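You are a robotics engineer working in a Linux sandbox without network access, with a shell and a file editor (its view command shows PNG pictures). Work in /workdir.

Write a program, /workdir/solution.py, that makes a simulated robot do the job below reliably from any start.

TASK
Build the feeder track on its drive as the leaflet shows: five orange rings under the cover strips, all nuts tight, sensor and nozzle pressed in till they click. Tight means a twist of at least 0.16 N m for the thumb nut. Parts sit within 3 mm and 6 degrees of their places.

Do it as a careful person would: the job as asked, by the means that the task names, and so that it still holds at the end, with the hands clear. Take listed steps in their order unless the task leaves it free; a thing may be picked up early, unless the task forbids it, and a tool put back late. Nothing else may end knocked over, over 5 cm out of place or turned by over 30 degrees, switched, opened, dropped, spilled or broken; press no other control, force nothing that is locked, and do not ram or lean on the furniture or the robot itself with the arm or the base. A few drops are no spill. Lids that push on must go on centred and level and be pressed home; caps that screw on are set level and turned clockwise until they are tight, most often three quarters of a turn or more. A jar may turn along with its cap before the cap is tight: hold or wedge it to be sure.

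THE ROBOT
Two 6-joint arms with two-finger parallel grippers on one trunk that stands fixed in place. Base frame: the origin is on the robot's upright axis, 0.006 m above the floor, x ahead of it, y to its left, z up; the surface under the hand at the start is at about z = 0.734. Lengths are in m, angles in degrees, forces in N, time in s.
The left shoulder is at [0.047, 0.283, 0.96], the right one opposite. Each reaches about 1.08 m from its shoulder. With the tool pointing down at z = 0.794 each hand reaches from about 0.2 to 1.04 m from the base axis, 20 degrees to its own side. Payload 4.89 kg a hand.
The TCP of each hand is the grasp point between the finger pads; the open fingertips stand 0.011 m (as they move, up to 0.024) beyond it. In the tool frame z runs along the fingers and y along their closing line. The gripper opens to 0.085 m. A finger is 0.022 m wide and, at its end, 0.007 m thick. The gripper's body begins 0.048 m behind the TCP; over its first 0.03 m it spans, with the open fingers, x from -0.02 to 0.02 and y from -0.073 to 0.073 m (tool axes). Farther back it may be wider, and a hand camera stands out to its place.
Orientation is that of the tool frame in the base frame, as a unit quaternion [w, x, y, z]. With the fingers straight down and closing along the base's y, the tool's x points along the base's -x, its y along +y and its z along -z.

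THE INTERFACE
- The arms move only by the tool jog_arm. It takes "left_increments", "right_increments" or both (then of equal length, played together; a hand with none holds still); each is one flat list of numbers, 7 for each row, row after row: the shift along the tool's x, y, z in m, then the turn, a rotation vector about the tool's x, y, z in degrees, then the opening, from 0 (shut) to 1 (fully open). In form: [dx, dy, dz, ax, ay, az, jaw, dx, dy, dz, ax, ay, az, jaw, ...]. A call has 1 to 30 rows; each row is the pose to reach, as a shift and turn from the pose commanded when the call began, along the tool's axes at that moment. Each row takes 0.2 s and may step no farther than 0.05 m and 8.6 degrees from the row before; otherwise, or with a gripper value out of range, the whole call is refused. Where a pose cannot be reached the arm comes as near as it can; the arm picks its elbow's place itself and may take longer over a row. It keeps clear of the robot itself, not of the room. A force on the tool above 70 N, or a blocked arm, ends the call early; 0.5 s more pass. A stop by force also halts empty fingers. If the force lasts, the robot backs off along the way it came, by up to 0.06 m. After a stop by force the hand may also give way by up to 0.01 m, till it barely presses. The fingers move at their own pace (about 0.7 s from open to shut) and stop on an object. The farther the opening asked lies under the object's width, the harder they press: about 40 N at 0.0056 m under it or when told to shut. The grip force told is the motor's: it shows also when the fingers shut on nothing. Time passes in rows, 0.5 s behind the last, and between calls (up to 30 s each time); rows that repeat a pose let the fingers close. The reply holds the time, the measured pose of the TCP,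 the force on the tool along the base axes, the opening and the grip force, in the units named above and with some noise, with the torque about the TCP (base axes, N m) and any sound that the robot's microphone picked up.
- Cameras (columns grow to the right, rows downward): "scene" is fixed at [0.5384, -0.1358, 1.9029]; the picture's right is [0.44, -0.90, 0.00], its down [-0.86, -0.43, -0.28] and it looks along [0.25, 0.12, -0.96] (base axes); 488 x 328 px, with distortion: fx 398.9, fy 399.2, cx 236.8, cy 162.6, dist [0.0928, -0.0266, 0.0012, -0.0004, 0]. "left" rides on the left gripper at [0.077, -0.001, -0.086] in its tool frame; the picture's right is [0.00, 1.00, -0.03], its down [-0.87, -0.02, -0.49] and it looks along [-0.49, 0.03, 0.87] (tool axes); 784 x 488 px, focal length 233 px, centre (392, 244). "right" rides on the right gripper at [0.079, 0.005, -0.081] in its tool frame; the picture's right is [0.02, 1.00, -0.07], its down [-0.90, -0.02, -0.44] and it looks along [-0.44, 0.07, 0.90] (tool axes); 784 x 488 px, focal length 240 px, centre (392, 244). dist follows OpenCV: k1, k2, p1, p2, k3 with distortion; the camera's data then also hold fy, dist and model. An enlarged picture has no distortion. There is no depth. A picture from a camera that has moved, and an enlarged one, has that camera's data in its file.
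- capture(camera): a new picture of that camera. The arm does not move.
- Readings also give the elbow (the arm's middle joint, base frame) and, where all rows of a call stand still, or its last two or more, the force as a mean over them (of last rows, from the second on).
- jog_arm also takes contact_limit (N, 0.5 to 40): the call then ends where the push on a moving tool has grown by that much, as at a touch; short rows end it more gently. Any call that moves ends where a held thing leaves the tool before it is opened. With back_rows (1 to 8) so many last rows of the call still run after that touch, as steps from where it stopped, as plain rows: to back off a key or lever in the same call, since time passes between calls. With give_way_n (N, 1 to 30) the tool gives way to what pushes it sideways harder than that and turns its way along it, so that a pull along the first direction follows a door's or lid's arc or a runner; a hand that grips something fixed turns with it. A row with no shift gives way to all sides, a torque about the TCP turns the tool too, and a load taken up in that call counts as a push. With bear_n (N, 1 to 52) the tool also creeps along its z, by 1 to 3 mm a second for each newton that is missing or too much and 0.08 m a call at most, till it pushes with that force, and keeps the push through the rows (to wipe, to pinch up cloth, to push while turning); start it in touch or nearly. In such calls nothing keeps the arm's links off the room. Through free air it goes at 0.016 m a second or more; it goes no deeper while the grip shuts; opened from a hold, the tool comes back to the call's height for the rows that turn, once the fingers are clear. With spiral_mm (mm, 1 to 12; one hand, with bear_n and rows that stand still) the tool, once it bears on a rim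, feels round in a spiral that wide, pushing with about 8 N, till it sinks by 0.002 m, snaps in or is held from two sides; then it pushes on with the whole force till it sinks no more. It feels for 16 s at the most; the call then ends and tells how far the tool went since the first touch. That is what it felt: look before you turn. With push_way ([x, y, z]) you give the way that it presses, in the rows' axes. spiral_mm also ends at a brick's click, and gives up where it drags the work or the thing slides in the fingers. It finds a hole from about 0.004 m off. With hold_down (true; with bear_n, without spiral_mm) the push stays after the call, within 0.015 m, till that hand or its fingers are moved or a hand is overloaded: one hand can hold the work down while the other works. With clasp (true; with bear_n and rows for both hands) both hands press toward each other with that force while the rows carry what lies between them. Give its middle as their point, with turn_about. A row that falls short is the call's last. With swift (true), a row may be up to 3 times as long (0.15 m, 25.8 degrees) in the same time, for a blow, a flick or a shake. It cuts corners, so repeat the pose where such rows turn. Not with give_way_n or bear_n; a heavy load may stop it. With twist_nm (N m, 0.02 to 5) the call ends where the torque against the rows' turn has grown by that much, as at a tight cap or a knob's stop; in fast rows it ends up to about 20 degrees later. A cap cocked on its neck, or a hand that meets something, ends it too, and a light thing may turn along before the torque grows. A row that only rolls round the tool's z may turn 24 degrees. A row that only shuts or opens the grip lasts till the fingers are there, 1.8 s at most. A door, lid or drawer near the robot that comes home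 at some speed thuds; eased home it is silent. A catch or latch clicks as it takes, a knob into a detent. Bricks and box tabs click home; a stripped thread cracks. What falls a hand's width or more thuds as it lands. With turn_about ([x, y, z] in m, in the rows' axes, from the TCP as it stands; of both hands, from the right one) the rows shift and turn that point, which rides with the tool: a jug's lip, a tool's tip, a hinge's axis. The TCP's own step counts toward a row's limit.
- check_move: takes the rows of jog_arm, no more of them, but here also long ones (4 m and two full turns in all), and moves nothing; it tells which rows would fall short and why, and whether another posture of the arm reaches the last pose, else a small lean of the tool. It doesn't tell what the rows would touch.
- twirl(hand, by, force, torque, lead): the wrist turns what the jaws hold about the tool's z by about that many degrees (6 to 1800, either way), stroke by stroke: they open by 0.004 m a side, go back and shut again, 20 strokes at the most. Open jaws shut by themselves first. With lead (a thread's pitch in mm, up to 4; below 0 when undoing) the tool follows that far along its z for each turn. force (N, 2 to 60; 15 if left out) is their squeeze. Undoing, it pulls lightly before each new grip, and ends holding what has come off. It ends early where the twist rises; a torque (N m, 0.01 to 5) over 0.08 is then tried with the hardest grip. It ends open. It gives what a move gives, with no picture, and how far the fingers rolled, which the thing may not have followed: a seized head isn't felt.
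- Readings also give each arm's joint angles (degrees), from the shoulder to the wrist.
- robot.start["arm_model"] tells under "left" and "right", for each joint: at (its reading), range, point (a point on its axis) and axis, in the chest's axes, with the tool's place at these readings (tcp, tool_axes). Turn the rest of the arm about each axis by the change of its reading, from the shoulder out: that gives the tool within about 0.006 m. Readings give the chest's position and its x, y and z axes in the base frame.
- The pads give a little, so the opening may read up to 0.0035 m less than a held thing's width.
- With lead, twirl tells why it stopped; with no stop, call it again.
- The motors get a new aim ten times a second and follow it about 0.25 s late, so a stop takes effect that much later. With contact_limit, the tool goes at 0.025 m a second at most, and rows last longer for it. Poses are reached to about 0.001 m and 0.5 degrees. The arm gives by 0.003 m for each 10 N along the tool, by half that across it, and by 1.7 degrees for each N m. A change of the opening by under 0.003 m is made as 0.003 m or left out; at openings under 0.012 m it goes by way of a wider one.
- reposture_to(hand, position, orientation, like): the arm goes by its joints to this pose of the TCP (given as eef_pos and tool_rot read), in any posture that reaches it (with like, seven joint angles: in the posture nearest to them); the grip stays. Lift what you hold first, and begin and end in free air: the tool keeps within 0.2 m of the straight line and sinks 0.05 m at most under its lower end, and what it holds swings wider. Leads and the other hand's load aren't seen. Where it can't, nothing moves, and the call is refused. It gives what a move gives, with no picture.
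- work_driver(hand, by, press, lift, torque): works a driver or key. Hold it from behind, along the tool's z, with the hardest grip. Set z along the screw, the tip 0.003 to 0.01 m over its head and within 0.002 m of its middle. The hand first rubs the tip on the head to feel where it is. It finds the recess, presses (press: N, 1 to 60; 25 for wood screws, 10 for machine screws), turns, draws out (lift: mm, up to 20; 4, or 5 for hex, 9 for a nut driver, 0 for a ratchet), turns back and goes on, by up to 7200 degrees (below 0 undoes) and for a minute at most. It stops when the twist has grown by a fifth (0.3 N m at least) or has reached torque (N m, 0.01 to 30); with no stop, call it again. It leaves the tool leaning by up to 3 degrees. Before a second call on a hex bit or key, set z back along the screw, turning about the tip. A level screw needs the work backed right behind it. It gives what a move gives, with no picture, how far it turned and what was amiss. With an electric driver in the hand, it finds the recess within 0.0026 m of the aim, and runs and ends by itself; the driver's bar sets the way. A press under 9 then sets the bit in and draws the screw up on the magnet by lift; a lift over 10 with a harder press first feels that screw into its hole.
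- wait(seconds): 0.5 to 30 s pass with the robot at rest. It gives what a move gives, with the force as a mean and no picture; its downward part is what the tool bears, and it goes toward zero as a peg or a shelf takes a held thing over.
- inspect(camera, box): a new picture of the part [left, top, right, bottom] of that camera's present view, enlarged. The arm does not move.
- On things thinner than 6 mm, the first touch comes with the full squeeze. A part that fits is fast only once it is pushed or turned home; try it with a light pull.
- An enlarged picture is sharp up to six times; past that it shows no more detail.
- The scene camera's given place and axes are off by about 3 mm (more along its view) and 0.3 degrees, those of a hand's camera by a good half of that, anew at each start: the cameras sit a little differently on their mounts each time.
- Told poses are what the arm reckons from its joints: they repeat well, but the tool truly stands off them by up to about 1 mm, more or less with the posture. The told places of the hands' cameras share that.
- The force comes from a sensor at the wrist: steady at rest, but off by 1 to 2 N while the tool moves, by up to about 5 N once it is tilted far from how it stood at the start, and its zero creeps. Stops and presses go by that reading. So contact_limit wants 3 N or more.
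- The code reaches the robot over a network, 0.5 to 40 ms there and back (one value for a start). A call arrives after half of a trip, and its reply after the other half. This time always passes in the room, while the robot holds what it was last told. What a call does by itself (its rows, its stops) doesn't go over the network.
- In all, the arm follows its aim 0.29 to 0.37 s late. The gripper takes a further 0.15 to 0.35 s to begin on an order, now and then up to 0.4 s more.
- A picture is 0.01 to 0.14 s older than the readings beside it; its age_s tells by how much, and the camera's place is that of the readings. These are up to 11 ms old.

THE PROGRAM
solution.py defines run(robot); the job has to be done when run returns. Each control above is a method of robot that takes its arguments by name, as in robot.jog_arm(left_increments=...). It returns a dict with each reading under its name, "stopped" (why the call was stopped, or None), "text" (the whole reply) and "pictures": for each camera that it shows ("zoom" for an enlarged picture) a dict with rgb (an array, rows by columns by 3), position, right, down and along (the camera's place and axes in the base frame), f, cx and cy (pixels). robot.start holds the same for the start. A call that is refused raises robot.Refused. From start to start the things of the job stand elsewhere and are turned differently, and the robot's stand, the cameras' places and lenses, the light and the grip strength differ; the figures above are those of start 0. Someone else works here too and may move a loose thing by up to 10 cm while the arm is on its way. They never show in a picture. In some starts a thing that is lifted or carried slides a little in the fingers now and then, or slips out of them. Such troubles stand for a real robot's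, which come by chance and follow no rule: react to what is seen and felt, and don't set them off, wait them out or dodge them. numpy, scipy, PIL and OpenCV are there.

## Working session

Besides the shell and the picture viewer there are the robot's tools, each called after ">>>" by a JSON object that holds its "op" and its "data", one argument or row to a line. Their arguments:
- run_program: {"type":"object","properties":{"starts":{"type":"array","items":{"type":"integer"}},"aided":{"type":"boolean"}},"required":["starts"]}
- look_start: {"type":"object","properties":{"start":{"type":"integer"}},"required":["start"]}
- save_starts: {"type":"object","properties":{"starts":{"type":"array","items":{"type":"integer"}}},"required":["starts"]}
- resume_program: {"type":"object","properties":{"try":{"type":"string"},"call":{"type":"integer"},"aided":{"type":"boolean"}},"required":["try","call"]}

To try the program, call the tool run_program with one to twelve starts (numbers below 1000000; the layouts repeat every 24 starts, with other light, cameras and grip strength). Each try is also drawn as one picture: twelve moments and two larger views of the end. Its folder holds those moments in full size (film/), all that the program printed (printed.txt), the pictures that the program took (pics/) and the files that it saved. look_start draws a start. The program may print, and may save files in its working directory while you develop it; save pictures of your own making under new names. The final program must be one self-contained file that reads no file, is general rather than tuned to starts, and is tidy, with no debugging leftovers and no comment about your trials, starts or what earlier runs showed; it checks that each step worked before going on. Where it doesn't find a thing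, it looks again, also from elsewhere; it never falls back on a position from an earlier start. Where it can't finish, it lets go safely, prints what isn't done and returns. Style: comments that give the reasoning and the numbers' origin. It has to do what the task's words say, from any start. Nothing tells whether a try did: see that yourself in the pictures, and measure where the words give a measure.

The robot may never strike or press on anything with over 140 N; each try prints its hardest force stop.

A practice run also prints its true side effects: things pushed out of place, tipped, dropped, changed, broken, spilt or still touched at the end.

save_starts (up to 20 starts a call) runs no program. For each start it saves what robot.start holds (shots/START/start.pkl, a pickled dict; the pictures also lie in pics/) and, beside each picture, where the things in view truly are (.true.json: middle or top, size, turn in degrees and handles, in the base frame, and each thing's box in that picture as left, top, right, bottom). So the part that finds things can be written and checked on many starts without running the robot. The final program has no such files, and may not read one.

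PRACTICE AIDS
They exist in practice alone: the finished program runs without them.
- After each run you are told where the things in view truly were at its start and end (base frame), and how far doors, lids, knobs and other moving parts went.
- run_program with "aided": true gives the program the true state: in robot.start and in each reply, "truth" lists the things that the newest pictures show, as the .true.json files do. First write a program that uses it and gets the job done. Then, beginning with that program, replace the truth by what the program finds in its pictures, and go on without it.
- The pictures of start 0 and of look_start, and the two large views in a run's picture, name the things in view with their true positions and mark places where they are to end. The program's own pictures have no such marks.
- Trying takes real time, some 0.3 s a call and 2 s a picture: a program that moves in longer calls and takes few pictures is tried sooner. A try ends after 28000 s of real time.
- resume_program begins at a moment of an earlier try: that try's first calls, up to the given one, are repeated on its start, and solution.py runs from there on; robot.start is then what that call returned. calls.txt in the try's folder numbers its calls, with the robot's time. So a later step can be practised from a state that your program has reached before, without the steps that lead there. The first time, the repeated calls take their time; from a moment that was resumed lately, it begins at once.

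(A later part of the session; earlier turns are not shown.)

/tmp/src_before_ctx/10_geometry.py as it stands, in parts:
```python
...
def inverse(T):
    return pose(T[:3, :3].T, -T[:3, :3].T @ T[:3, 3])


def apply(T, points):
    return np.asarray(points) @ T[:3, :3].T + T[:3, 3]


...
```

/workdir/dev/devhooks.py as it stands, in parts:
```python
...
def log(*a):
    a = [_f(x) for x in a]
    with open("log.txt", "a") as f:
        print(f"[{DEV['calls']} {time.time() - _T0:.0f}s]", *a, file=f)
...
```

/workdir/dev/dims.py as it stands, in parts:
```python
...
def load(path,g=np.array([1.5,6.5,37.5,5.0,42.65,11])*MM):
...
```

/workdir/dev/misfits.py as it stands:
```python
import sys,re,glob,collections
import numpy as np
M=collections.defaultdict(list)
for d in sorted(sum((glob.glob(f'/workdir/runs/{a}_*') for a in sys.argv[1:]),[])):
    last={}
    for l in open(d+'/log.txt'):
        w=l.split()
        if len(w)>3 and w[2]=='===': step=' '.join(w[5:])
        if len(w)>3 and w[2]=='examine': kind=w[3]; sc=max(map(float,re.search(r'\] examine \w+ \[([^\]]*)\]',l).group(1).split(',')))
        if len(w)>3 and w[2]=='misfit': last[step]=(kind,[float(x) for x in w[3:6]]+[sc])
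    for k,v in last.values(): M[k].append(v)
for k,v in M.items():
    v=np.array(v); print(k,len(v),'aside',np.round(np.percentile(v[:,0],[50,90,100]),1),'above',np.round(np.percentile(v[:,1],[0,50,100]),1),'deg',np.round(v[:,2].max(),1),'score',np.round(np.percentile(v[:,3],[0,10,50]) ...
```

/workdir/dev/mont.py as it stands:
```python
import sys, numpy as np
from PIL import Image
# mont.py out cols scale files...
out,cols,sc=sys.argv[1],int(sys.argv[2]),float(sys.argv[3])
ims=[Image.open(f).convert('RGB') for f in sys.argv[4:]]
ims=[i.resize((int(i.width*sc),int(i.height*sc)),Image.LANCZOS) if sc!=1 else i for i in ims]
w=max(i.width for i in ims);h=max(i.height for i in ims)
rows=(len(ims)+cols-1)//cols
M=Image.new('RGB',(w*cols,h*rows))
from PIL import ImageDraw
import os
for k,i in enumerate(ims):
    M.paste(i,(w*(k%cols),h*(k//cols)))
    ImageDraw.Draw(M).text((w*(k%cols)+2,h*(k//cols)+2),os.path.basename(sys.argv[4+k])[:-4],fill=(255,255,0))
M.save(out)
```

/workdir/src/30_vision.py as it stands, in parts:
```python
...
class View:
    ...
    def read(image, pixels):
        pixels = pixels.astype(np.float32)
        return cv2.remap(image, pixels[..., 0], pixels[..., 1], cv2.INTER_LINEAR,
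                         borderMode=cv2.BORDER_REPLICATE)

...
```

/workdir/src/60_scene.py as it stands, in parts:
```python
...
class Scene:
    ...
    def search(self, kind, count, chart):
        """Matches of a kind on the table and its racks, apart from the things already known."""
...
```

```bash
cd /workdir; cat dev/t_res.py dev/t_run.py dev/guard.py dev/mk.sh build.sh; cat dev/devhooks.py
```

```text
def _init(self, robot):
    job, DEV["first"] = dev_restore(robot, BLOB); self.__dict__ = job.__dict__
Builder.__init__ = _init
Builder.survey = Builder.measure_drive = lambda self: None
_build, _check = Builder.build, Builder.check_rings
def _bld(self, step):
    n = STEPS.index(step)
    if n > LAST: raise Trouble("practice ends here")
    if n >= DEV["first"]: DEV["first"] = 0; _build(self, step)
Builder.build = _bld
Builder.check_rings = lambda self: DEV["first"] or _check(self)
Builder.bring_out_next = lambda self: "done" if DEV["first"] else _brg(self)

_advance = Builder.advance
def _adv(self, *a):
    dev_save(self); return _advance(self, *a)
Builder.advance = _adv
_bring = Builder.bring_out_next
def _brg(self):
    dev_save(self); return _bring(self)
Builder.bring_out_next = _brg

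_run = run
def run(robot):
    try: _run(Spy(robot)); log("END")
    except Exception:
        import traceback; log(traceback.format_exc()); print("CRASH")
#!/bin/bash
# dev/mk.sh state.pkl [last step] [extra file] : development build with an embedded state
cd /workdir
echo "BLOB = '$(base64 -w0 $1)'; LAST = ${2:-99}" > /tmp/blob.py
./build.sh /tmp/blob.py dev/t_run.py dev/t_res.py $3 dev/guard.py
#!/bin/bash
# ./build.sh [extra dev file] : development build;  ./build.sh final : tidy build
cd /workdir
if [ "$1" = final ]; then cat src/*.py | grep -v '#DEV' > solution.py; else cat src/*.py dev/devhooks.py "$@" > solution.py; fi
python3 -c "exec(compile(open('solution.py').read(),'solution.py','exec'))" && wc -l solution.py
python3 dev/names.py

import os, pickle, time
np.set_printoptions(precision=4, suppress=True, linewidth=200)
_T0 = time.time()
DEV = {"calls": 0, "truth": None, "n": 0}
def _f(x):
    if isinstance(x, (float, np.floating)): return round(float(x), 4)
    if isinstance(x, (list, tuple)): return [_f(y) for y in x]
    return x
def mmd(T): return f"{np.round(T[:3, 3] * 1000, 2)}{np.round(rotation_vector(T), 2)}"
def log(*a):
    a = [_f(x) for x in a]
    with open("log.txt", "a") as f:
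        print(f"[{DEV['calls']} {time.time() - _T0:.0f}s]", *a, file=f)
class Spy:
    def __init__(s, r): s.r = r; s.start = r.start; s.Refused = r.Refused
    def __getattr__(s, name):
        def call(**kw):
            DEV["calls"] += 1
            out = getattr(s.r, name)(**kw)
            if out.get("truth") and out.get("pictures"): DEV["truth"] = out["truth"]
            if name != "inspect":
                with open("replies.txt", "a") as f:
                    print(DEV["calls"], name, {k: v for k, v in kw.items() if "increments" not in k}, "|", "; ".join(l for l in out["text"].split("\n") if not any(w in l[:22] for w in ("chest", "elbow", "joint angles", ("right_" if "left_increments" in kw or kw.get("hand") == "left" else "left_")))), file=f)
            return out
        return call
def dev_survey(scene, ch): dev_chart(scene, ch, [], "")
def dev_chart(scene, ch, more, tag=None):
    tag = f"_{DEV['calls']:04d}" if tag is None else tag
    pickle.dump([(dict(rgb=v.rgb, f=v.f, cx=v.centre[0] + .5, cy=v.centre[1] + .5), v.camera, v.tool, v.hand.side, v.hand.grey) for v in ch.views], open(f"views{tag}.pkl", "wb"))
    im = np.stack([ch.mean(scene.table + 0.01, lambda v: np.ascontiguousarray(v.rgb[..., c])).real for c in range(3)], -1).astype(np.uint8)
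    for t in scene.things() + [scene.leaflet] + more:
        for so in t.shape.solids[:3]:
            cv2.polylines(im, [cv2.convexHull(np.int32((apply(t.T, so.corners)[:, :2] - ch.low) / ch.cell + .5))], True, (0, 255, 255) if t in more else (255, 0, 255), 1)
    cv2.polylines(im, [np.int32((apply(scene.table_edge, [[-.7, 0, 0], [.7, 0, 0]])[:, :2] - ch.low) / ch.cell)], False, (0, 255, 0), 1)
    cv2.imwrite(f"map{tag}.png", np.ascontiguousarray(im.transpose(1, 0, 2)[::-1, ::-1, ::-1][40:-40, 60:-60]))
def dev_pic(name, views, items, part=None):
    """items: (shape, T) or functions of the view giving that"""
    ims = []
    for v in views:
        im = v.rgb.copy()
        for n, it in enumerate(items):
            sh, T = it(v) if callable(it) else it
            for u in edges_in(v, sh, T)[1]:
                cv2.circle(im, (int(u[0] * 16), int(u[1] * 16)), 20, [(255, 0, 255), (0, 255, 0), (0, 255, 255)][n % 3], -1, cv2.LINE_AA, 4)
        ims.append(im)
    cv2.imwrite(f"d{DEV['calls']:04d}_{name}{'_' + part.kind if part else ''}.jpg", np.hstack(ims)[..., ::-1])
_KN = {'track bed': 'bed', 'guide rail': 'rail', 'cover strip': 'strip', 'stop block': 'stop', 'air block': 'air', 'trial ring': 'ring', 'queue sensor': 'sensor', 'blast nozzle': 'nozzle', 'thumb nut': 'nut'}
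def dev_err(thing):
    tr = DEV["truth"]
    if not tr: return ""
    tr = tr["things"] if isinstance(tr, dict) else tr
    d = [(thing.middle - np.array(t["centre"]), t) for t in tr if _KN.get(t["name"]) == thing.kind]
    if not d: return "(no truth)"
    e, t = min(d, key=lambda a: np.linalg.norm(a[0]))
    return f"err {np.round(e * 1000, 1)} tilt {t.get('tilt')}" if np.linalg.norm(e) < 0.03 else "(far)"

def dev_save(job):
    n = len(job.built)
    st = dict(n=n, calls=DEV["calls"], flags=[(t.troubles, t.is_fresh, t.is_fast) for t in job.loose], cluttered=np.packbits(job.cluttered[1]), table=job.table, edge=job.table_edge, drive=(job.drive.kind, job.drive.scale, job.drive.T), leaflet=job.leaflet.T, lscale=job.leaflet.scale,
              loose=[(t.kind, t.scale, t.T, t.stretch) for t in job.loose], built=[(t.kind, t.scale, t.T) for t in job.built],
              hands=[(h.told_mount, h.mount, h.grey, {k: h.lens[k] for k in ("f", "cx", "cy")}, h in job.busy) for h in job.hands])
    pickle.dump(st, open(f"state_{DEV['calls']:04d}.pkl", "wb"))
    log("=== step", n, STEPS[n].name if n < len(STEPS) else "end")
def dev_restore(robot, blob):
    import base64
    st = pickle.loads(base64.b64decode(blob)); job = Builder.__new__(Builder); job.robot = robot; job.hands = []; job.busy = set()
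    for side, (told, mount, grey, lens, busy) in zip(("left", "right"), st["hands"]):
        h = Hand.__new__(Hand); h.robot, h.side, h.sounds = robot, side, []; h.note(robot.start); h.aim, h.jaw = h.pose, min(h.opening, FULL_OPENING)
        h.told_mount, h.mount, h.grey, h.load, h.lens = told, mount, grey, None, dict(lens, rgb=np.zeros((488, 784, 3))); job.hands.append(h)
        if busy: job.busy.add(h)
    job.table, job.table_edge, job.drive, job.leaflet = st["table"], st["edge"], Thing(*st["drive"]), Thing("leaflet", st.get("lscale", 1.08), st["leaflet"])
    job.failures = []; job.phantoms = []; DEV["calls"] = st.get("calls", 0); ch = Chart([]); sh = ch.cells.shape[:2]
    if len(st.get("cluttered", ())) < sh[0] * sh[1] // 8: ch = Chart([], (0.35, -0.95), (1.30, 0.95)); sh = ch.cells.shape[:2]
    job.cluttered = ch, (np.unpackbits(st["cluttered"])[:sh[0] * sh[1]].reshape(sh) > 0 if "cluttered" in st else (apply(inverse(job.table_edge), ch.points(0))[..., 1] < 0.02) | (abs(ch.cells[..., 1]) > 0.5))
    for h in job.hands: h.dropped = None
    job.loose, job.built = [Thing(*a) for a in st["loose"]], [Thing(*a) for a in st["built"]]
    for t, f in zip(job.loose, st.get("flags", [])): t.troubles, t.is_fresh, t.is_fast = f
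    return job, st["n"]
```

```bash
cd /workdir; dev/lg 039_start23 340 430 | cut -c1-170 | head -70; python3 dev/misfits.py 039 | tail -30; grep -h " track " runs/039_start*/log.txt | awk '{print $4}' | sort -n | awk '{a[NR]=$1} END {print a[1],a[2],a[3],a[4],a[5],a[6],a[10],a[20],a[int(NR/2)], NR}'
```

```text
340  examine ring [0.8203] [0.8 1. -1.9] tilt 1.4
340  plan right True 2.6007 0.0 0.0024
342  hover 0.8602
345  gripped 0.0002 0.032 0.032 [-0.2 0.4 1.1] [-0.13 -0.15 -0.15][0. -0.16 0.15]
350  track 0.722 [-0.24 0.57 1.04][0. 0. 0.08]
352  load 0.7893 0.7893 [-0.47 -0.01 -0.27] [-0.1 0.3 0. ]
358  rubbed -1.5716 [-0.2 -0.4 -1.4] [-0.5 0.7 2.7]
358  lowered -1.5716 [-0.32 0.24] [-0.5 0.7 2.7]
360  === step 8 ring 5
364  examine ring [0.8455] [-0.1 -0.3 1.4] tilt 1.2
364  misfit 0.2753 1.0636 0.0
364  === step 9 air block
368  examine air [0.795] [1.5 1.2 0.1] tilt 0.6
368  plan right True 2.8547 0.0 0.0024
370  hover 0.8347
373  gripped 0.0003 0.032 0.0318 [0.1 0.7 0.7] [0.22 0.19 -0.08][-0.16 -0.02 0.03]
378  track 0.852 [-0.14 0.33 1.22][-0. 0. -0.18]
380  load SLID 0.7969 0.7906 [-0.53 0.01 1.26] [0.1 0.4 -0.2]
385  down 5.5761 [-0.2 -0.4 0.8] True
386  down 5.5761 [0. 0.1 1.5] True
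387  spiral stopped in row 2 (right hand): it sank and bears again, or is held from two sides; the commanded pose is now the measured one
387  lowered -1.2239 [-0.68 0.6 ] [-0.2 0. 1.9]
389  === step 9 air block
393  examine air [0.8647] [-0.6 -1. -0.7] tilt 0.6
393  misfit 0.434 0.5013 0.6737
393  === step 9 air block
397  examine ring [0.8722] [-0.3 -0.2 1. ] tilt 1.5
397  misfit 0.0661 0.2222 0.0
397  === step 9 air block
401  examine ring [0.8639] [-0.5 -0.4 0.9] tilt 0.7
401  misfit 0.342 0.3593 0.0
401  === step 9 air block
405  examine ring [0.8432] [0. -0.3 1. ] tilt 0.7
405  misfit 0.2646 0.5719 0.0
405  === step 9 air block
409  examine ring [0.8888] [0.1 -0.9 1.2] tilt 0.6
409  misfit 0.667 0.6322 0.0
409  === step 9 air block
413  examine ring [0.673, 0.7005, 0.8433] [-0.4 -2. 4.5] tilt 12.0
413  misfit 1.4061 4.0231 11.9547
422  TROUBLE no hand can get at the part
423  === step 9 air block
429  examine ring [0.9099] [-0.1 0.9 -0.4] tilt 13.2
429  misfit 1.0672 3.7494 13.2493
bed 7 aside [0.5 0.7 0.8] above [-1.1  0.4  0.4] deg 0.5 score [0.8  0.83 0.88]
rail 14 aside [0.6 0.7 0.9] above [-0.5  0.   0.5] deg 0.5 score [0.87 0.88 0.89]
stop 7 aside [0.5 0.9 1.1] above [-0.8 -0.   0.2] deg 0.6 score [0.88 0.88 0.9 ]
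ring 42 aside [0.5 0.8 1.3] above [-0.4  0.1  3.6] deg 12.9 score [0.82 0.88 0.92]
strip 12 aside [0.4 0.7 0.7] above [-0.5  0.2  0.9] deg 0.3 score [0.8  0.84 0.89]
nut 24 aside [0.4 0.5 0.6] above [-2.4  0.2  2.4] deg 0.0 score [0.84 0.85 0.86]
nozzle 6 aside [0.4 0.8 1.1] above [-0.9 -0.2 -0.1] deg 0.0 score [0.59 0.65 0.79]
sensor 6 aside [0.3 0.5 0.5] above [-0.1  0.1  0.2] deg 0.0 score [0.69 0.73 0.8 ]
0.4271 0.47 0.5698 0.58 0.6125 0.6168 0.6562 0.6813 0.7737 118
```

```bash
cd /workdir; ls runs/039_start23/d04[0-3]*; python3 dev/mont.py /tmp/a.png 1 0.7 runs/039_start23/d0413_exam_ring.jpg runs/039_start23/d0429_exam_ring.jpg; python3 - <<'E'
exec(open('/workdir/dev/lib.py').read())
import glob
for f in sorted(glob.glob('runs/039_start23/state_04*.pkl'))[2:6]:
    st=pickle.load(open(f,'rb')); D=st['drive'][2]
    for k,s,T,_ in st['loose']:
        if k=='ring':
            L=inverse(D)@T; print(f, s, np.round(apply(L,[0,0,.00345])*1000,1), np.round(L[:3,2],3))
E
```

```text
runs/039_start23/d0401_exam_ring.jpg
runs/039_start23/d0405_exam_ring.jpg
runs/039_start23/d0409_exam_ring.jpg
runs/039_start23/d0413_exam_ring.jpg
runs/039_start23/d0429_exam_ring.jpg
runs/039_start23/state_0409.pkl 1.0026 [-67.2   0.   11.5] [0. 0. 1.]
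runs/039_start23/state_0423.pkl 1.0026 [-65.2   0.   16. ] [-0.206 -0.019  0.978]
runs/039_start23/state_0439.pkl 1.0026 [-66.   -0.3  15.6] [-0.228  0.028  0.973]
runs/039_start23/state_0454.pkl 1.0026 [-65.9  -0.2  16.1] [-0.216  0.013  0.976]
```

View /tmp/a.png

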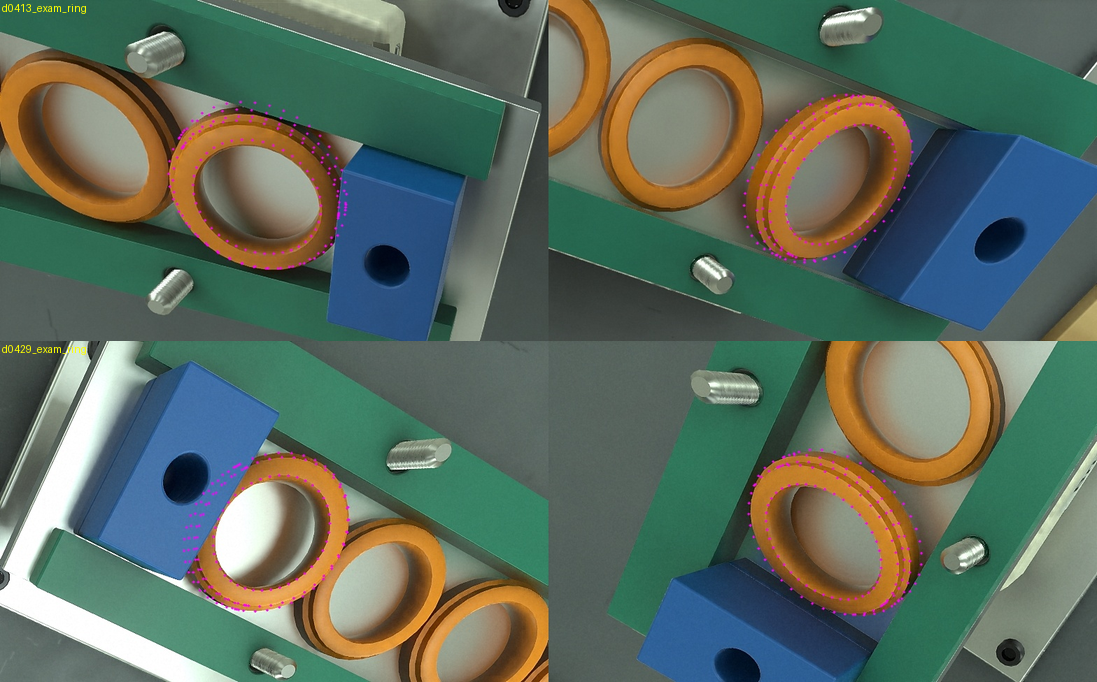

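```bash
cd /workdir; python3 - <<'E'
import glob,re
nair=nring=0
for f in sorted(glob.glob('runs/0[23]*_start*/log.txt')):
    step=None; first=None; out=[]
    for l in open(f):
        m=re.search(r'=== step (\d+) (.*)',l)
        if m: step=m.group(2); first=None
        if step=='air block':
            m=re.search(r'  down (\S+)',l)
            if m and first is None: first=float(m.group(1)); nair+=1; out.append(f'air {first:.1f}') if first>1 else 0
            if 'spiral' in l: out.append('spiral')
        if step and step.startswith('ring'):
            m=re.search(r'misfit (\S+) (\S+) (\S+)',l)
            if m:
                nring+=1; a,b,c=map(float,m.groups())
                if a>1.3 or c>3: out.append(f'{step}:{a:.1f},{b:.1f},{c:.1f}')
            m=re.search(r'lowered (\S+)',l)
            if m and float(m.group(1))>2: out.append(f'{step} low {m.group(1)}')
    if out: print(f[5:-8], out[:6])
print(nair,nring)
E
```

```text
021_start8 ['ring 4:1.3,5.0,10.5', 'ring 5:0.6,4.8,16.8', 'air 5.5']
023_start48 ['air 6.5']
023_start51 ['air 4.6']
023_start55 ['air 7.6']
026_start28 ['air 8.4', 'spiral']
026_start35 ['air 8.5', 'spiral']
026_start51 ['air 8.1', 'spiral']
026_start54 ['air 5.9', 'spiral']
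026_start55 ['air 7.5', 'spiral']
026_start58 ['air 8.2', 'spiral']
026_start59 ['air 6.6']
030_start54 ['ring 1:8.0,-0.2,0.0', 'ring 1:7.3,-0.2,0.0', 'ring 1:6.1,-3.2,0.0', 'ring 1:7.1,0.0,0.0', 'ring 1:6.0,-3.8,0.0', 'ring 1:6.8,0.2,0.0']
031_start54 ['ring 1:8.0,-0.3,0.0', 'ring 1:6.7,0.2,0.0', 'ring 1:6.8,-0.0,0.0', 'ring 1:6.8,0.1,0.0', 'ring 1:6.8,0.3,0.0', 'ring 1:6.5,0.5,0.0']
032_start54 ['ring 2:4.3,-0.5,0.0', 'ring 3:14.5,0.1,0.0', 'ring 3:14.4,-0.1,0.0', 'ring 3:13.3,-0.0,0.0', 'ring 3:12.3,-0.0,0.0', 'ring 3:11.9,-0.1,0.0']
033_start54 ['ring 1:8.0,-0.2,0.0', 'ring 1:7.8,-0.1,0.0', 'ring 1:7.8,0.0,0.0', 'ring 1:7.8,0.1,0.0', 'ring 1:7.8,-0.0,0.0', 'ring 1:7.8,0.1,0.0']
034_start58 ['ring 1:9.0,0.0,0.0', 'ring 2:3.9,-0.4,0.0', 'ring 3:14.9,-0.7,0.0', 'ring 3:1.6,-0.1,0.0', 'ring 4:1.2,3.7,13.6']
035_start58 ['air 5.1', 'air 4.8']
036_start12 ['air 8.8', 'spiral']
036_start13 ['ring 1:1.4,-0.1,0.0']
036_start15 ['ring 2:0.8,4.6,13.3', 'air 6.0', 'spiral']
036_start19 ['ring 4:1.5,0.2,0.0', 'air 5.5']
037_start21 ['ring 3:1.6,1.3,0.0', 'air 6.7', 'spiral']
037_start22 ['air 4.7']
037_start38 ['ring 2:33.1,0.2,0.0', 'ring 2:33.1,0.3,0.0', 'ring 2:33.1,0.3,0.0', 'ring 2:33.2,0.2,0.0', 'ring 2:33.1,0.2,0.0', 'ring 2:33.1,0.2,0.0']
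039_start23 ['air 5.6', 'spiral']
039_start78 ['air 5.1']
039_start80 ['air 8.1']
39 278
```

```bash
cd /workdir; grep -n "step 5 ring 2" runs/036_start15/log.txt | head -1; awk '/step 5 ring 2/{f=1} /step 6 ring 3/{f=0} f' runs/036_start15/log.txt | cut -c1-150 | head -40; python3 - <<'E'
exec(open('/workdir/dev/lib.py').read())
import glob
for run in ('036_start15','034_start58','021_start8'):
  for f in sorted(glob.glob(f'runs/{run}/state_0*.pkl')):
    st=pickle.load(open(f,'rb')); D=st['drive'][2]
    for k,s,T,*_ in st['loose']:
        if k=='ring':
            L=inverse(D)@T
            if L[2,3]>0 and L[2,2]<0.995: print(f, st['n'], np.round(apply(L,[0,0,.00345])*1000/s,1), np.round(L[:3,2],3))
E
```

```text
84:[205 562s] === step 5 ring 2
[205 562s] === step 5 ring 2
[209 569s] examine ring [0.9239] [ 0.5 -0.9 -0.9] tilt 0.5 
[209 569s] plan right True 2.6012 0.0 0.0036
[211 572s] hover 0.8648 
[214 576s] gripped 0.0006 0.0335 0.0343 [ 0.  -0.1 -0.2] [-0.34  0.18  0.4 ][0.   0.16 0.25]
[219 583s] track 0.5009 [0.12 0.02 1.02][-0.   -0.    0.06]
[221 587s] load 0.7834 0.7834 [-0.18  0.01 -0.03] [ 0.  0. -0.] 
[225 600s]   rubbed 1.6273 [0.1 0.2 0.1] [-0.5 -0.5 -0.9]
[225 600s] lowered 1.6273 [ 0.17 -0.06] [-0.5 -0.5 -0.9]
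[227 602s] === step 5 ring 2
[231 608s] examine ring [0.7298, 0.7295, 0.9056] [0.6 0.  5.3] tilt 13.3 
[231 608s] misfit 0.8149 4.5807 13.2501
[231 608s] plan left True 9.2183 12.9585 2.9974
[233 614s] ARRIVAL [0.0025, 0.4111]
[234 615s] hover 0.8438 
[237 620s] gripped 0.001 0.0348 0.0343 [0.6 0.3 1.2] [ 0.09  0.51 -0.96][ 0.1  -0.19 -0.09]
[242 628s] track 0.7227 [ 0.06 -0.21 -0.06][0.   0.   0.04]
[244 631s] load 0.6556 0.6556 [0.07 0.05 0.13] [-0.4 -0.1  0. ] 
[248 648s]   rubbed -1.7786 [ 0.1 -0.8 -1.7] [-1.   0.3  3.7]
[248 648s] lowered -1.7786 [-0.83 -0.2 ] [-1.   0.3  3.7]
[250 654s] === step 5 ring 2
[254 658s] examine ring [0.9251] [-0.7 -0.1  0.3] tilt 0.4 
[254 658s] misfit 0.6844 -0.1618 0.0
```

```bash
cd /workdir; dev/lg 039_start76 55 112 | cut -c1-170 | head -40; ls runs/039_start76/map*; ls -d runs/*_start{4,28,52,76}; for r in runs/*_start{4,28,52}; do echo $r; grep -h "shove" $r/log.txt 2>/dev/null | head -3; done; python3 dev/mont.py /tmp/a.png 1 0.8 runs/039_start76/map.png $(ls runs/039_start76/map_0*.png | head -2 | tail -1)
```

```text
55  leaflet -0.21 0.204
55  found bed [1.07]
55  found rail [1.02, 1.01]
55  found holder [1.11]
55  found strip [1.1, 1.06]
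55  found big rack [1.14]
55  found ring rack [1.0]
55  found stop [1.11]
55  found air [1.09]
55  found ring [1.01, 1.01, 1.01, 1.01, 1.01]
55  found nut [1.01, 1.01, 1.0, 0.99]
55  found nozzle [1.04]
55  found sensor [1.05]
56  ARRIVAL [0.0028, 0.5101]
64  labels 98.7452
64  drive 1.0644 [805.78 -56.33 820.88][0.01 0. -92.65] 0.7378
64  === step 0 bed
64  === step 0 bed
69  examine bed [0.959] [0.1 0.4 0.4] tilt 0.2
69  shove bed [-0.0045 0.0899 0. ] 16.0 []
74  === step 0 bed
78  examine bed [0.8768] [-1.4 1.1 -5.8] tilt 3.1
78  shove bed [-0.02 -0.001 0. ] 20.0 ['rail']
82  examine rail [0.9381] [-0.1 0.3 -0.6] tilt 0.1
84  hover 0.88
87  gripped 0.0003 0.0137 0.0136 [-0.1 0.3 -0.1] [0.3 0.08 -0.12][0.26 -0.22 0.01]
89  load 0.837 0.837 [0.08 -0.02 0.16] [0. 0.1 0. ]
91  put down 0.0005 [634. 168. 737.84][0. 0. 90.]
93  === step 0 bed
97  examine bed [0.1185, 0, 0.1839] [5.6 4.8 77.9] tilt 91.7
105  found bed [1.08]
105  look_for bed 1.0804 [1.0855 0.4444 0.7417] from [1.0027 0.4228 0.7493]
105  TROUBLE the part was not where it had been
106  === step 0 bed
111  examine bed [0.91] [-0.2 0.6 -0.5] tilt 0.2
runs/039_start76/map.png
runs/039_start76/map_0105.png
runs/039_start76/map_0120.png
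runs/039_start76/map_0135.png
runs/039_start76/map_0150.png
runs/039_start76/map_0165.png
runs/039_start76/map_0180.png
runs/039_start76/map_0195.png
runs/039_start76/map_0210.png
runs/007_start4
runs/008_start28
runs/022_start52
runs/023_start52
runs/026_start28
runs/026_start52
runs/039_start76
runs/007_start4
runs/008_start28
runs/026_start28
[71 323s] shove bed [-0.0045  0.0899  0.    ] 20.0 []
runs/022_start52
runs/023_start52
runs/026_start52
[70 331s] shove bed [-0.0025  0.0499  0.    ] 20.0 []
[79 348s] shove bed [-0.02   -0.0008  0.    ] 20.0 ['rail']
```

View /tmp/a.png

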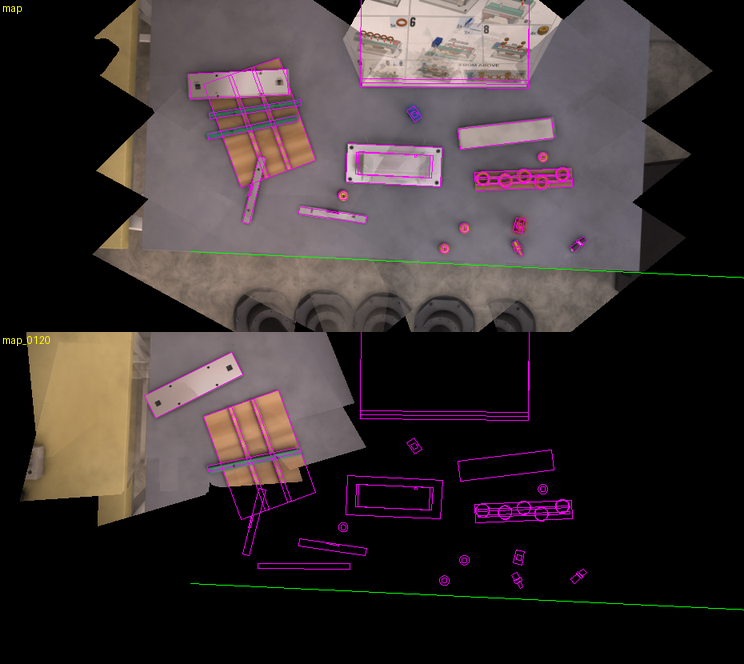

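```bash
cd /workdir; cp -r src /tmp/src_before_c12; cat src/10_geometry.py | sed -n 1,98p | grep -n "def \|import" ; sed -n 266,304p src/30_vision.py; cat dev/plans.py; grep -n "built" dev/*.py | cut -c1-160
```

```text
1:import collections
2:import copy
3:import functools
4:import itertools
6:import cv2
7:import numpy as np
8:from scipy import ndimage
9:from scipy.spatial.transform import Rotation
19:def pose(rotation=np.eye(3), place=(0, 0, 0)):
25:def shift(*place):
29:def turn(axis, degrees):
36:def inverse(T):
40:def apply(T, points):
44:def unit(v):
48:def dot(a, b):
52:def angle(a, b):
56:def heading(v):
60:def wrap(degrees):
64:def rotation_vector(T):
68:def rotation_by(vector):
73:def apart(A, B):
79:def between(A, B, share):
85:def swing(a, b):
93:def about(point, rotation):
97:def raised(T, height):


def fit(shape, T, views, reaches, sigmas=(10, 10, 10, 10, 10, 10), frame=np.eye(3), blockers=(),
        size_sigma=1e-4):
    """Refines a pose. sigmas: how far it may be off, in mm and degrees along the frame's axes.

    With size_sigma (percent) the size is fitted too; the pose's axes then have that length."""
    middle = apply(T, shape.middle)

    def posed(x):
        change = rotation_by(frame @ x[3:6]) @ pose(np.eye(3) * (1 + x[6] / 100))
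        return shift(frame @ x[:3] * MM) @ about(middle, change) @ T

    def edges_of(view, x):
        points, pixels, normals = edges_in(view, shape, posed(x), blockers)
        axes = view.camera[:3, :3]
        outward = (normals * (pixels - view.centre)).sum(1, keepdims=True) / view.f
        pull = (normals @ axes[:, :2].T - outward * axes[:, 2]) * view.f
        pull /= (points - view.eye) @ axes[:, 2:]
        lever = points - middle - frame @ x[:3] * MM
        slopes = np.c_[pull @ frame * MM, np.radians(np.cross(lever, pull) @ frame),
                       (lever * pull).sum(1) / 100]
        return pixels, normals, slopes, view.pixel_size(middle)

    return posed(settle_edges(edges_of, views, np.zeros(7), [*sigmas, size_sigma], reaches))


def edge_score(shape, T, views, tolerance, blockers=()):
    """The share of a posed shape's edges that have a colour step within the tolerance (mm)."""
    found, count = 0.0, 0
    for view in views:
        _, pixels, normals = edges_in(view, shape, T, blockers)
        if len(pixels):
            span = max(tolerance * MM / view.pixel_size(T[:3, 3]), 1.3)
            n = int(np.ceil(span))
            clear = np.clip((view.contrast(pixels, normals, n) - 0.6 * FAINT_EDGE) / CLEAR_EDGE, 0, 1)
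            found += (clear * np.exp(-0.5 * (np.arange(-n, n + 1) / span) ** 2)).max(1).sum()
            count += len(pixels)
    return found / (count + 15)
exec(open('/workdir/dev/lib.py').read())
def job(a):
    sc=load_state(a if '/' in a else f'/workdir/data/state_{a}.pkl'); txt=f'{a}:'; t0=time.time()
    for st in STEPS[len(sc.built):]:
        k=sc.scale*MM; place=shift(k*np.array(st.place))@turn(Z,st.yaw)
        seat,lift=sc.drive.T@place,k*(st.entry-st.place[2])
        if st.kind=='ring': seat,lift=raised(seat,lift-.8*MM),0
        c=sorted((t for t in sc.loose if t.kind==st.kind),key=lambda t:np.linalg.norm(t.middle-seat[:3,3]))
        if c:
            part=c[0]; part.T=levelled(part); part.T=raised(part.T,max(sc.table-part.corners[:,2].min(),0)); txt+=f' {st.kind[:3]}:'
            for n in range(4):
                p,d=Planner(sc,part,part.T).plan(seat,lift+2*MM,n)
                if not p:
                    for c,by,(h,s0,s1),way in sorted(sc.shoves(part,lambda s,T:Planner(s,part,T).plan(seat,lift+2*MM,n)[0]),key=lambda o:o[0]):
                        lane=[part.at(shift(share*by)@part.T) for share in np.linspace(0,1.2,9)]
                        for o in way:
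                            q=Planner(sc,o,o.T).aside(lane); txt+=f'(move {o.kind} {q and np.round(q.goal[:3,3],2)})'
                            if q: o.T=q.goal
                        txt+=f'SHOVE{np.round(by[:2]/MM)}l{angle(s0[:3,2],-Z):.0f}>'; part.T=shift(by)@part.T; break
                    else: txt+=f'NONE{np.round(part.middle[:2],2)}'; break
                    continue
                if min(apart(p.take@inverse(p.hold.tool),T)[1] for T in twins(part.kind,part.T))>3 and KINDS[part.kind].period: txt+='~'
                a0,a1=angle(p.take[:3,2],-Z),angle((p.goal@p.hold.tool)[:3,2],-Z)
                txt+=f'{p.hand.side[0]}'+(f'{a0:.0f}/{a1:.0f}' if max(a0,a1)>2 else '')
                if d: break
                txt+='>'; part.T=p.goal
                if not any(abs(angle(part.T[:3,2],Z)-abs(l[1]))<3 for l in KINDS[part.kind].lies):
                    txt+='T'; part.T=resting(part.kind,part.scale,swing(part.T[:3,2],Z)@pose(part.T[:3,:3]),[*part.middle[:2],sc.table]).T
            sc.loose.remove(part)
        else: txt+=f' {st.kind[:3]}:-'
        sc.built.append(Thing(st.kind,sc.scale,place))
    return txt+f' {time.time()-t0:.0f}s'
for l in pmap(job,sys.argv[1:]): print(l,flush=True)
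dev/behind.py:12:        sc.built.append(Thing(st.kind,sc.scale,place))
dev/det.py:13:    def __init__(s,views): s.views=views; s.hands=list({v.hand for v in views}); s.table=.75; s.loose=[]; s.built=[]; s.drive=s.leaflet=None; s.ph
dev/det.py:19:    pickle.dump(dict(n=0,cluttered=np.packbits(sc.cluttered[1]),table=sc.table,edge=sc.table_edge,drive=('drive',sc.scale,sc.drive.T),leaflet=sc.l
dev/devhooks.py:59:    n = len(job.built)
dev/devhooks.py:61:              loose=[(t.kind, t.scale, t.T, t.stretch) for t in job.loose], built=[(t.kind, t.scale, t.T) for t in job.built],
dev/devhooks.py:77:    job.loose, job.built = [Thing(*a) for a in st["loose"]], [Thing(*a) for a in st["built"]]
dev/drops.py:32:        sc.built.append(Thing(st.kind,sc.scale,place))
dev/names.py:1:import dis,builtins,sys
dev/names.py:5:        if i.opname=='LOAD_GLOBAL' and i.argval not in g and not hasattr(builtins,i.argval): print('undefined',i.argval,c.co_name)
dev/plans.py:4:    for st in STEPS[len(sc.built):]:
dev/plans.py:31:        sc.built.append(Thing(st.kind,sc.scale,place))
dev/t_ease.py:5:    if step.name in _offs and STEPS.index(step) >= len(self.built):
dev/t_ease.py:8:        ring = self.built.pop(); self.loose.append(ring.at(self.drive.T @ ring.T)); log("NOW BACK")
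dev/t_nut2.py:7:    for b in [b for b in job.built if b.kind == "nut"]:
dev/t_nut2.py:8:        job.built.remove(b); nut = b.at(job.drive.T @ b.T); job.loose.append(nut); seat = nut.T
dev/t_nut2.py:29:        job.loose.remove(nut); job.built.append(b)
dev/why.py:4:    for i,st in list(enumerate(STEPS))[len(sc.built):]:
dev/why.py:10:        sc.built.append(Thing(st.kind,sc.scale,place))
```

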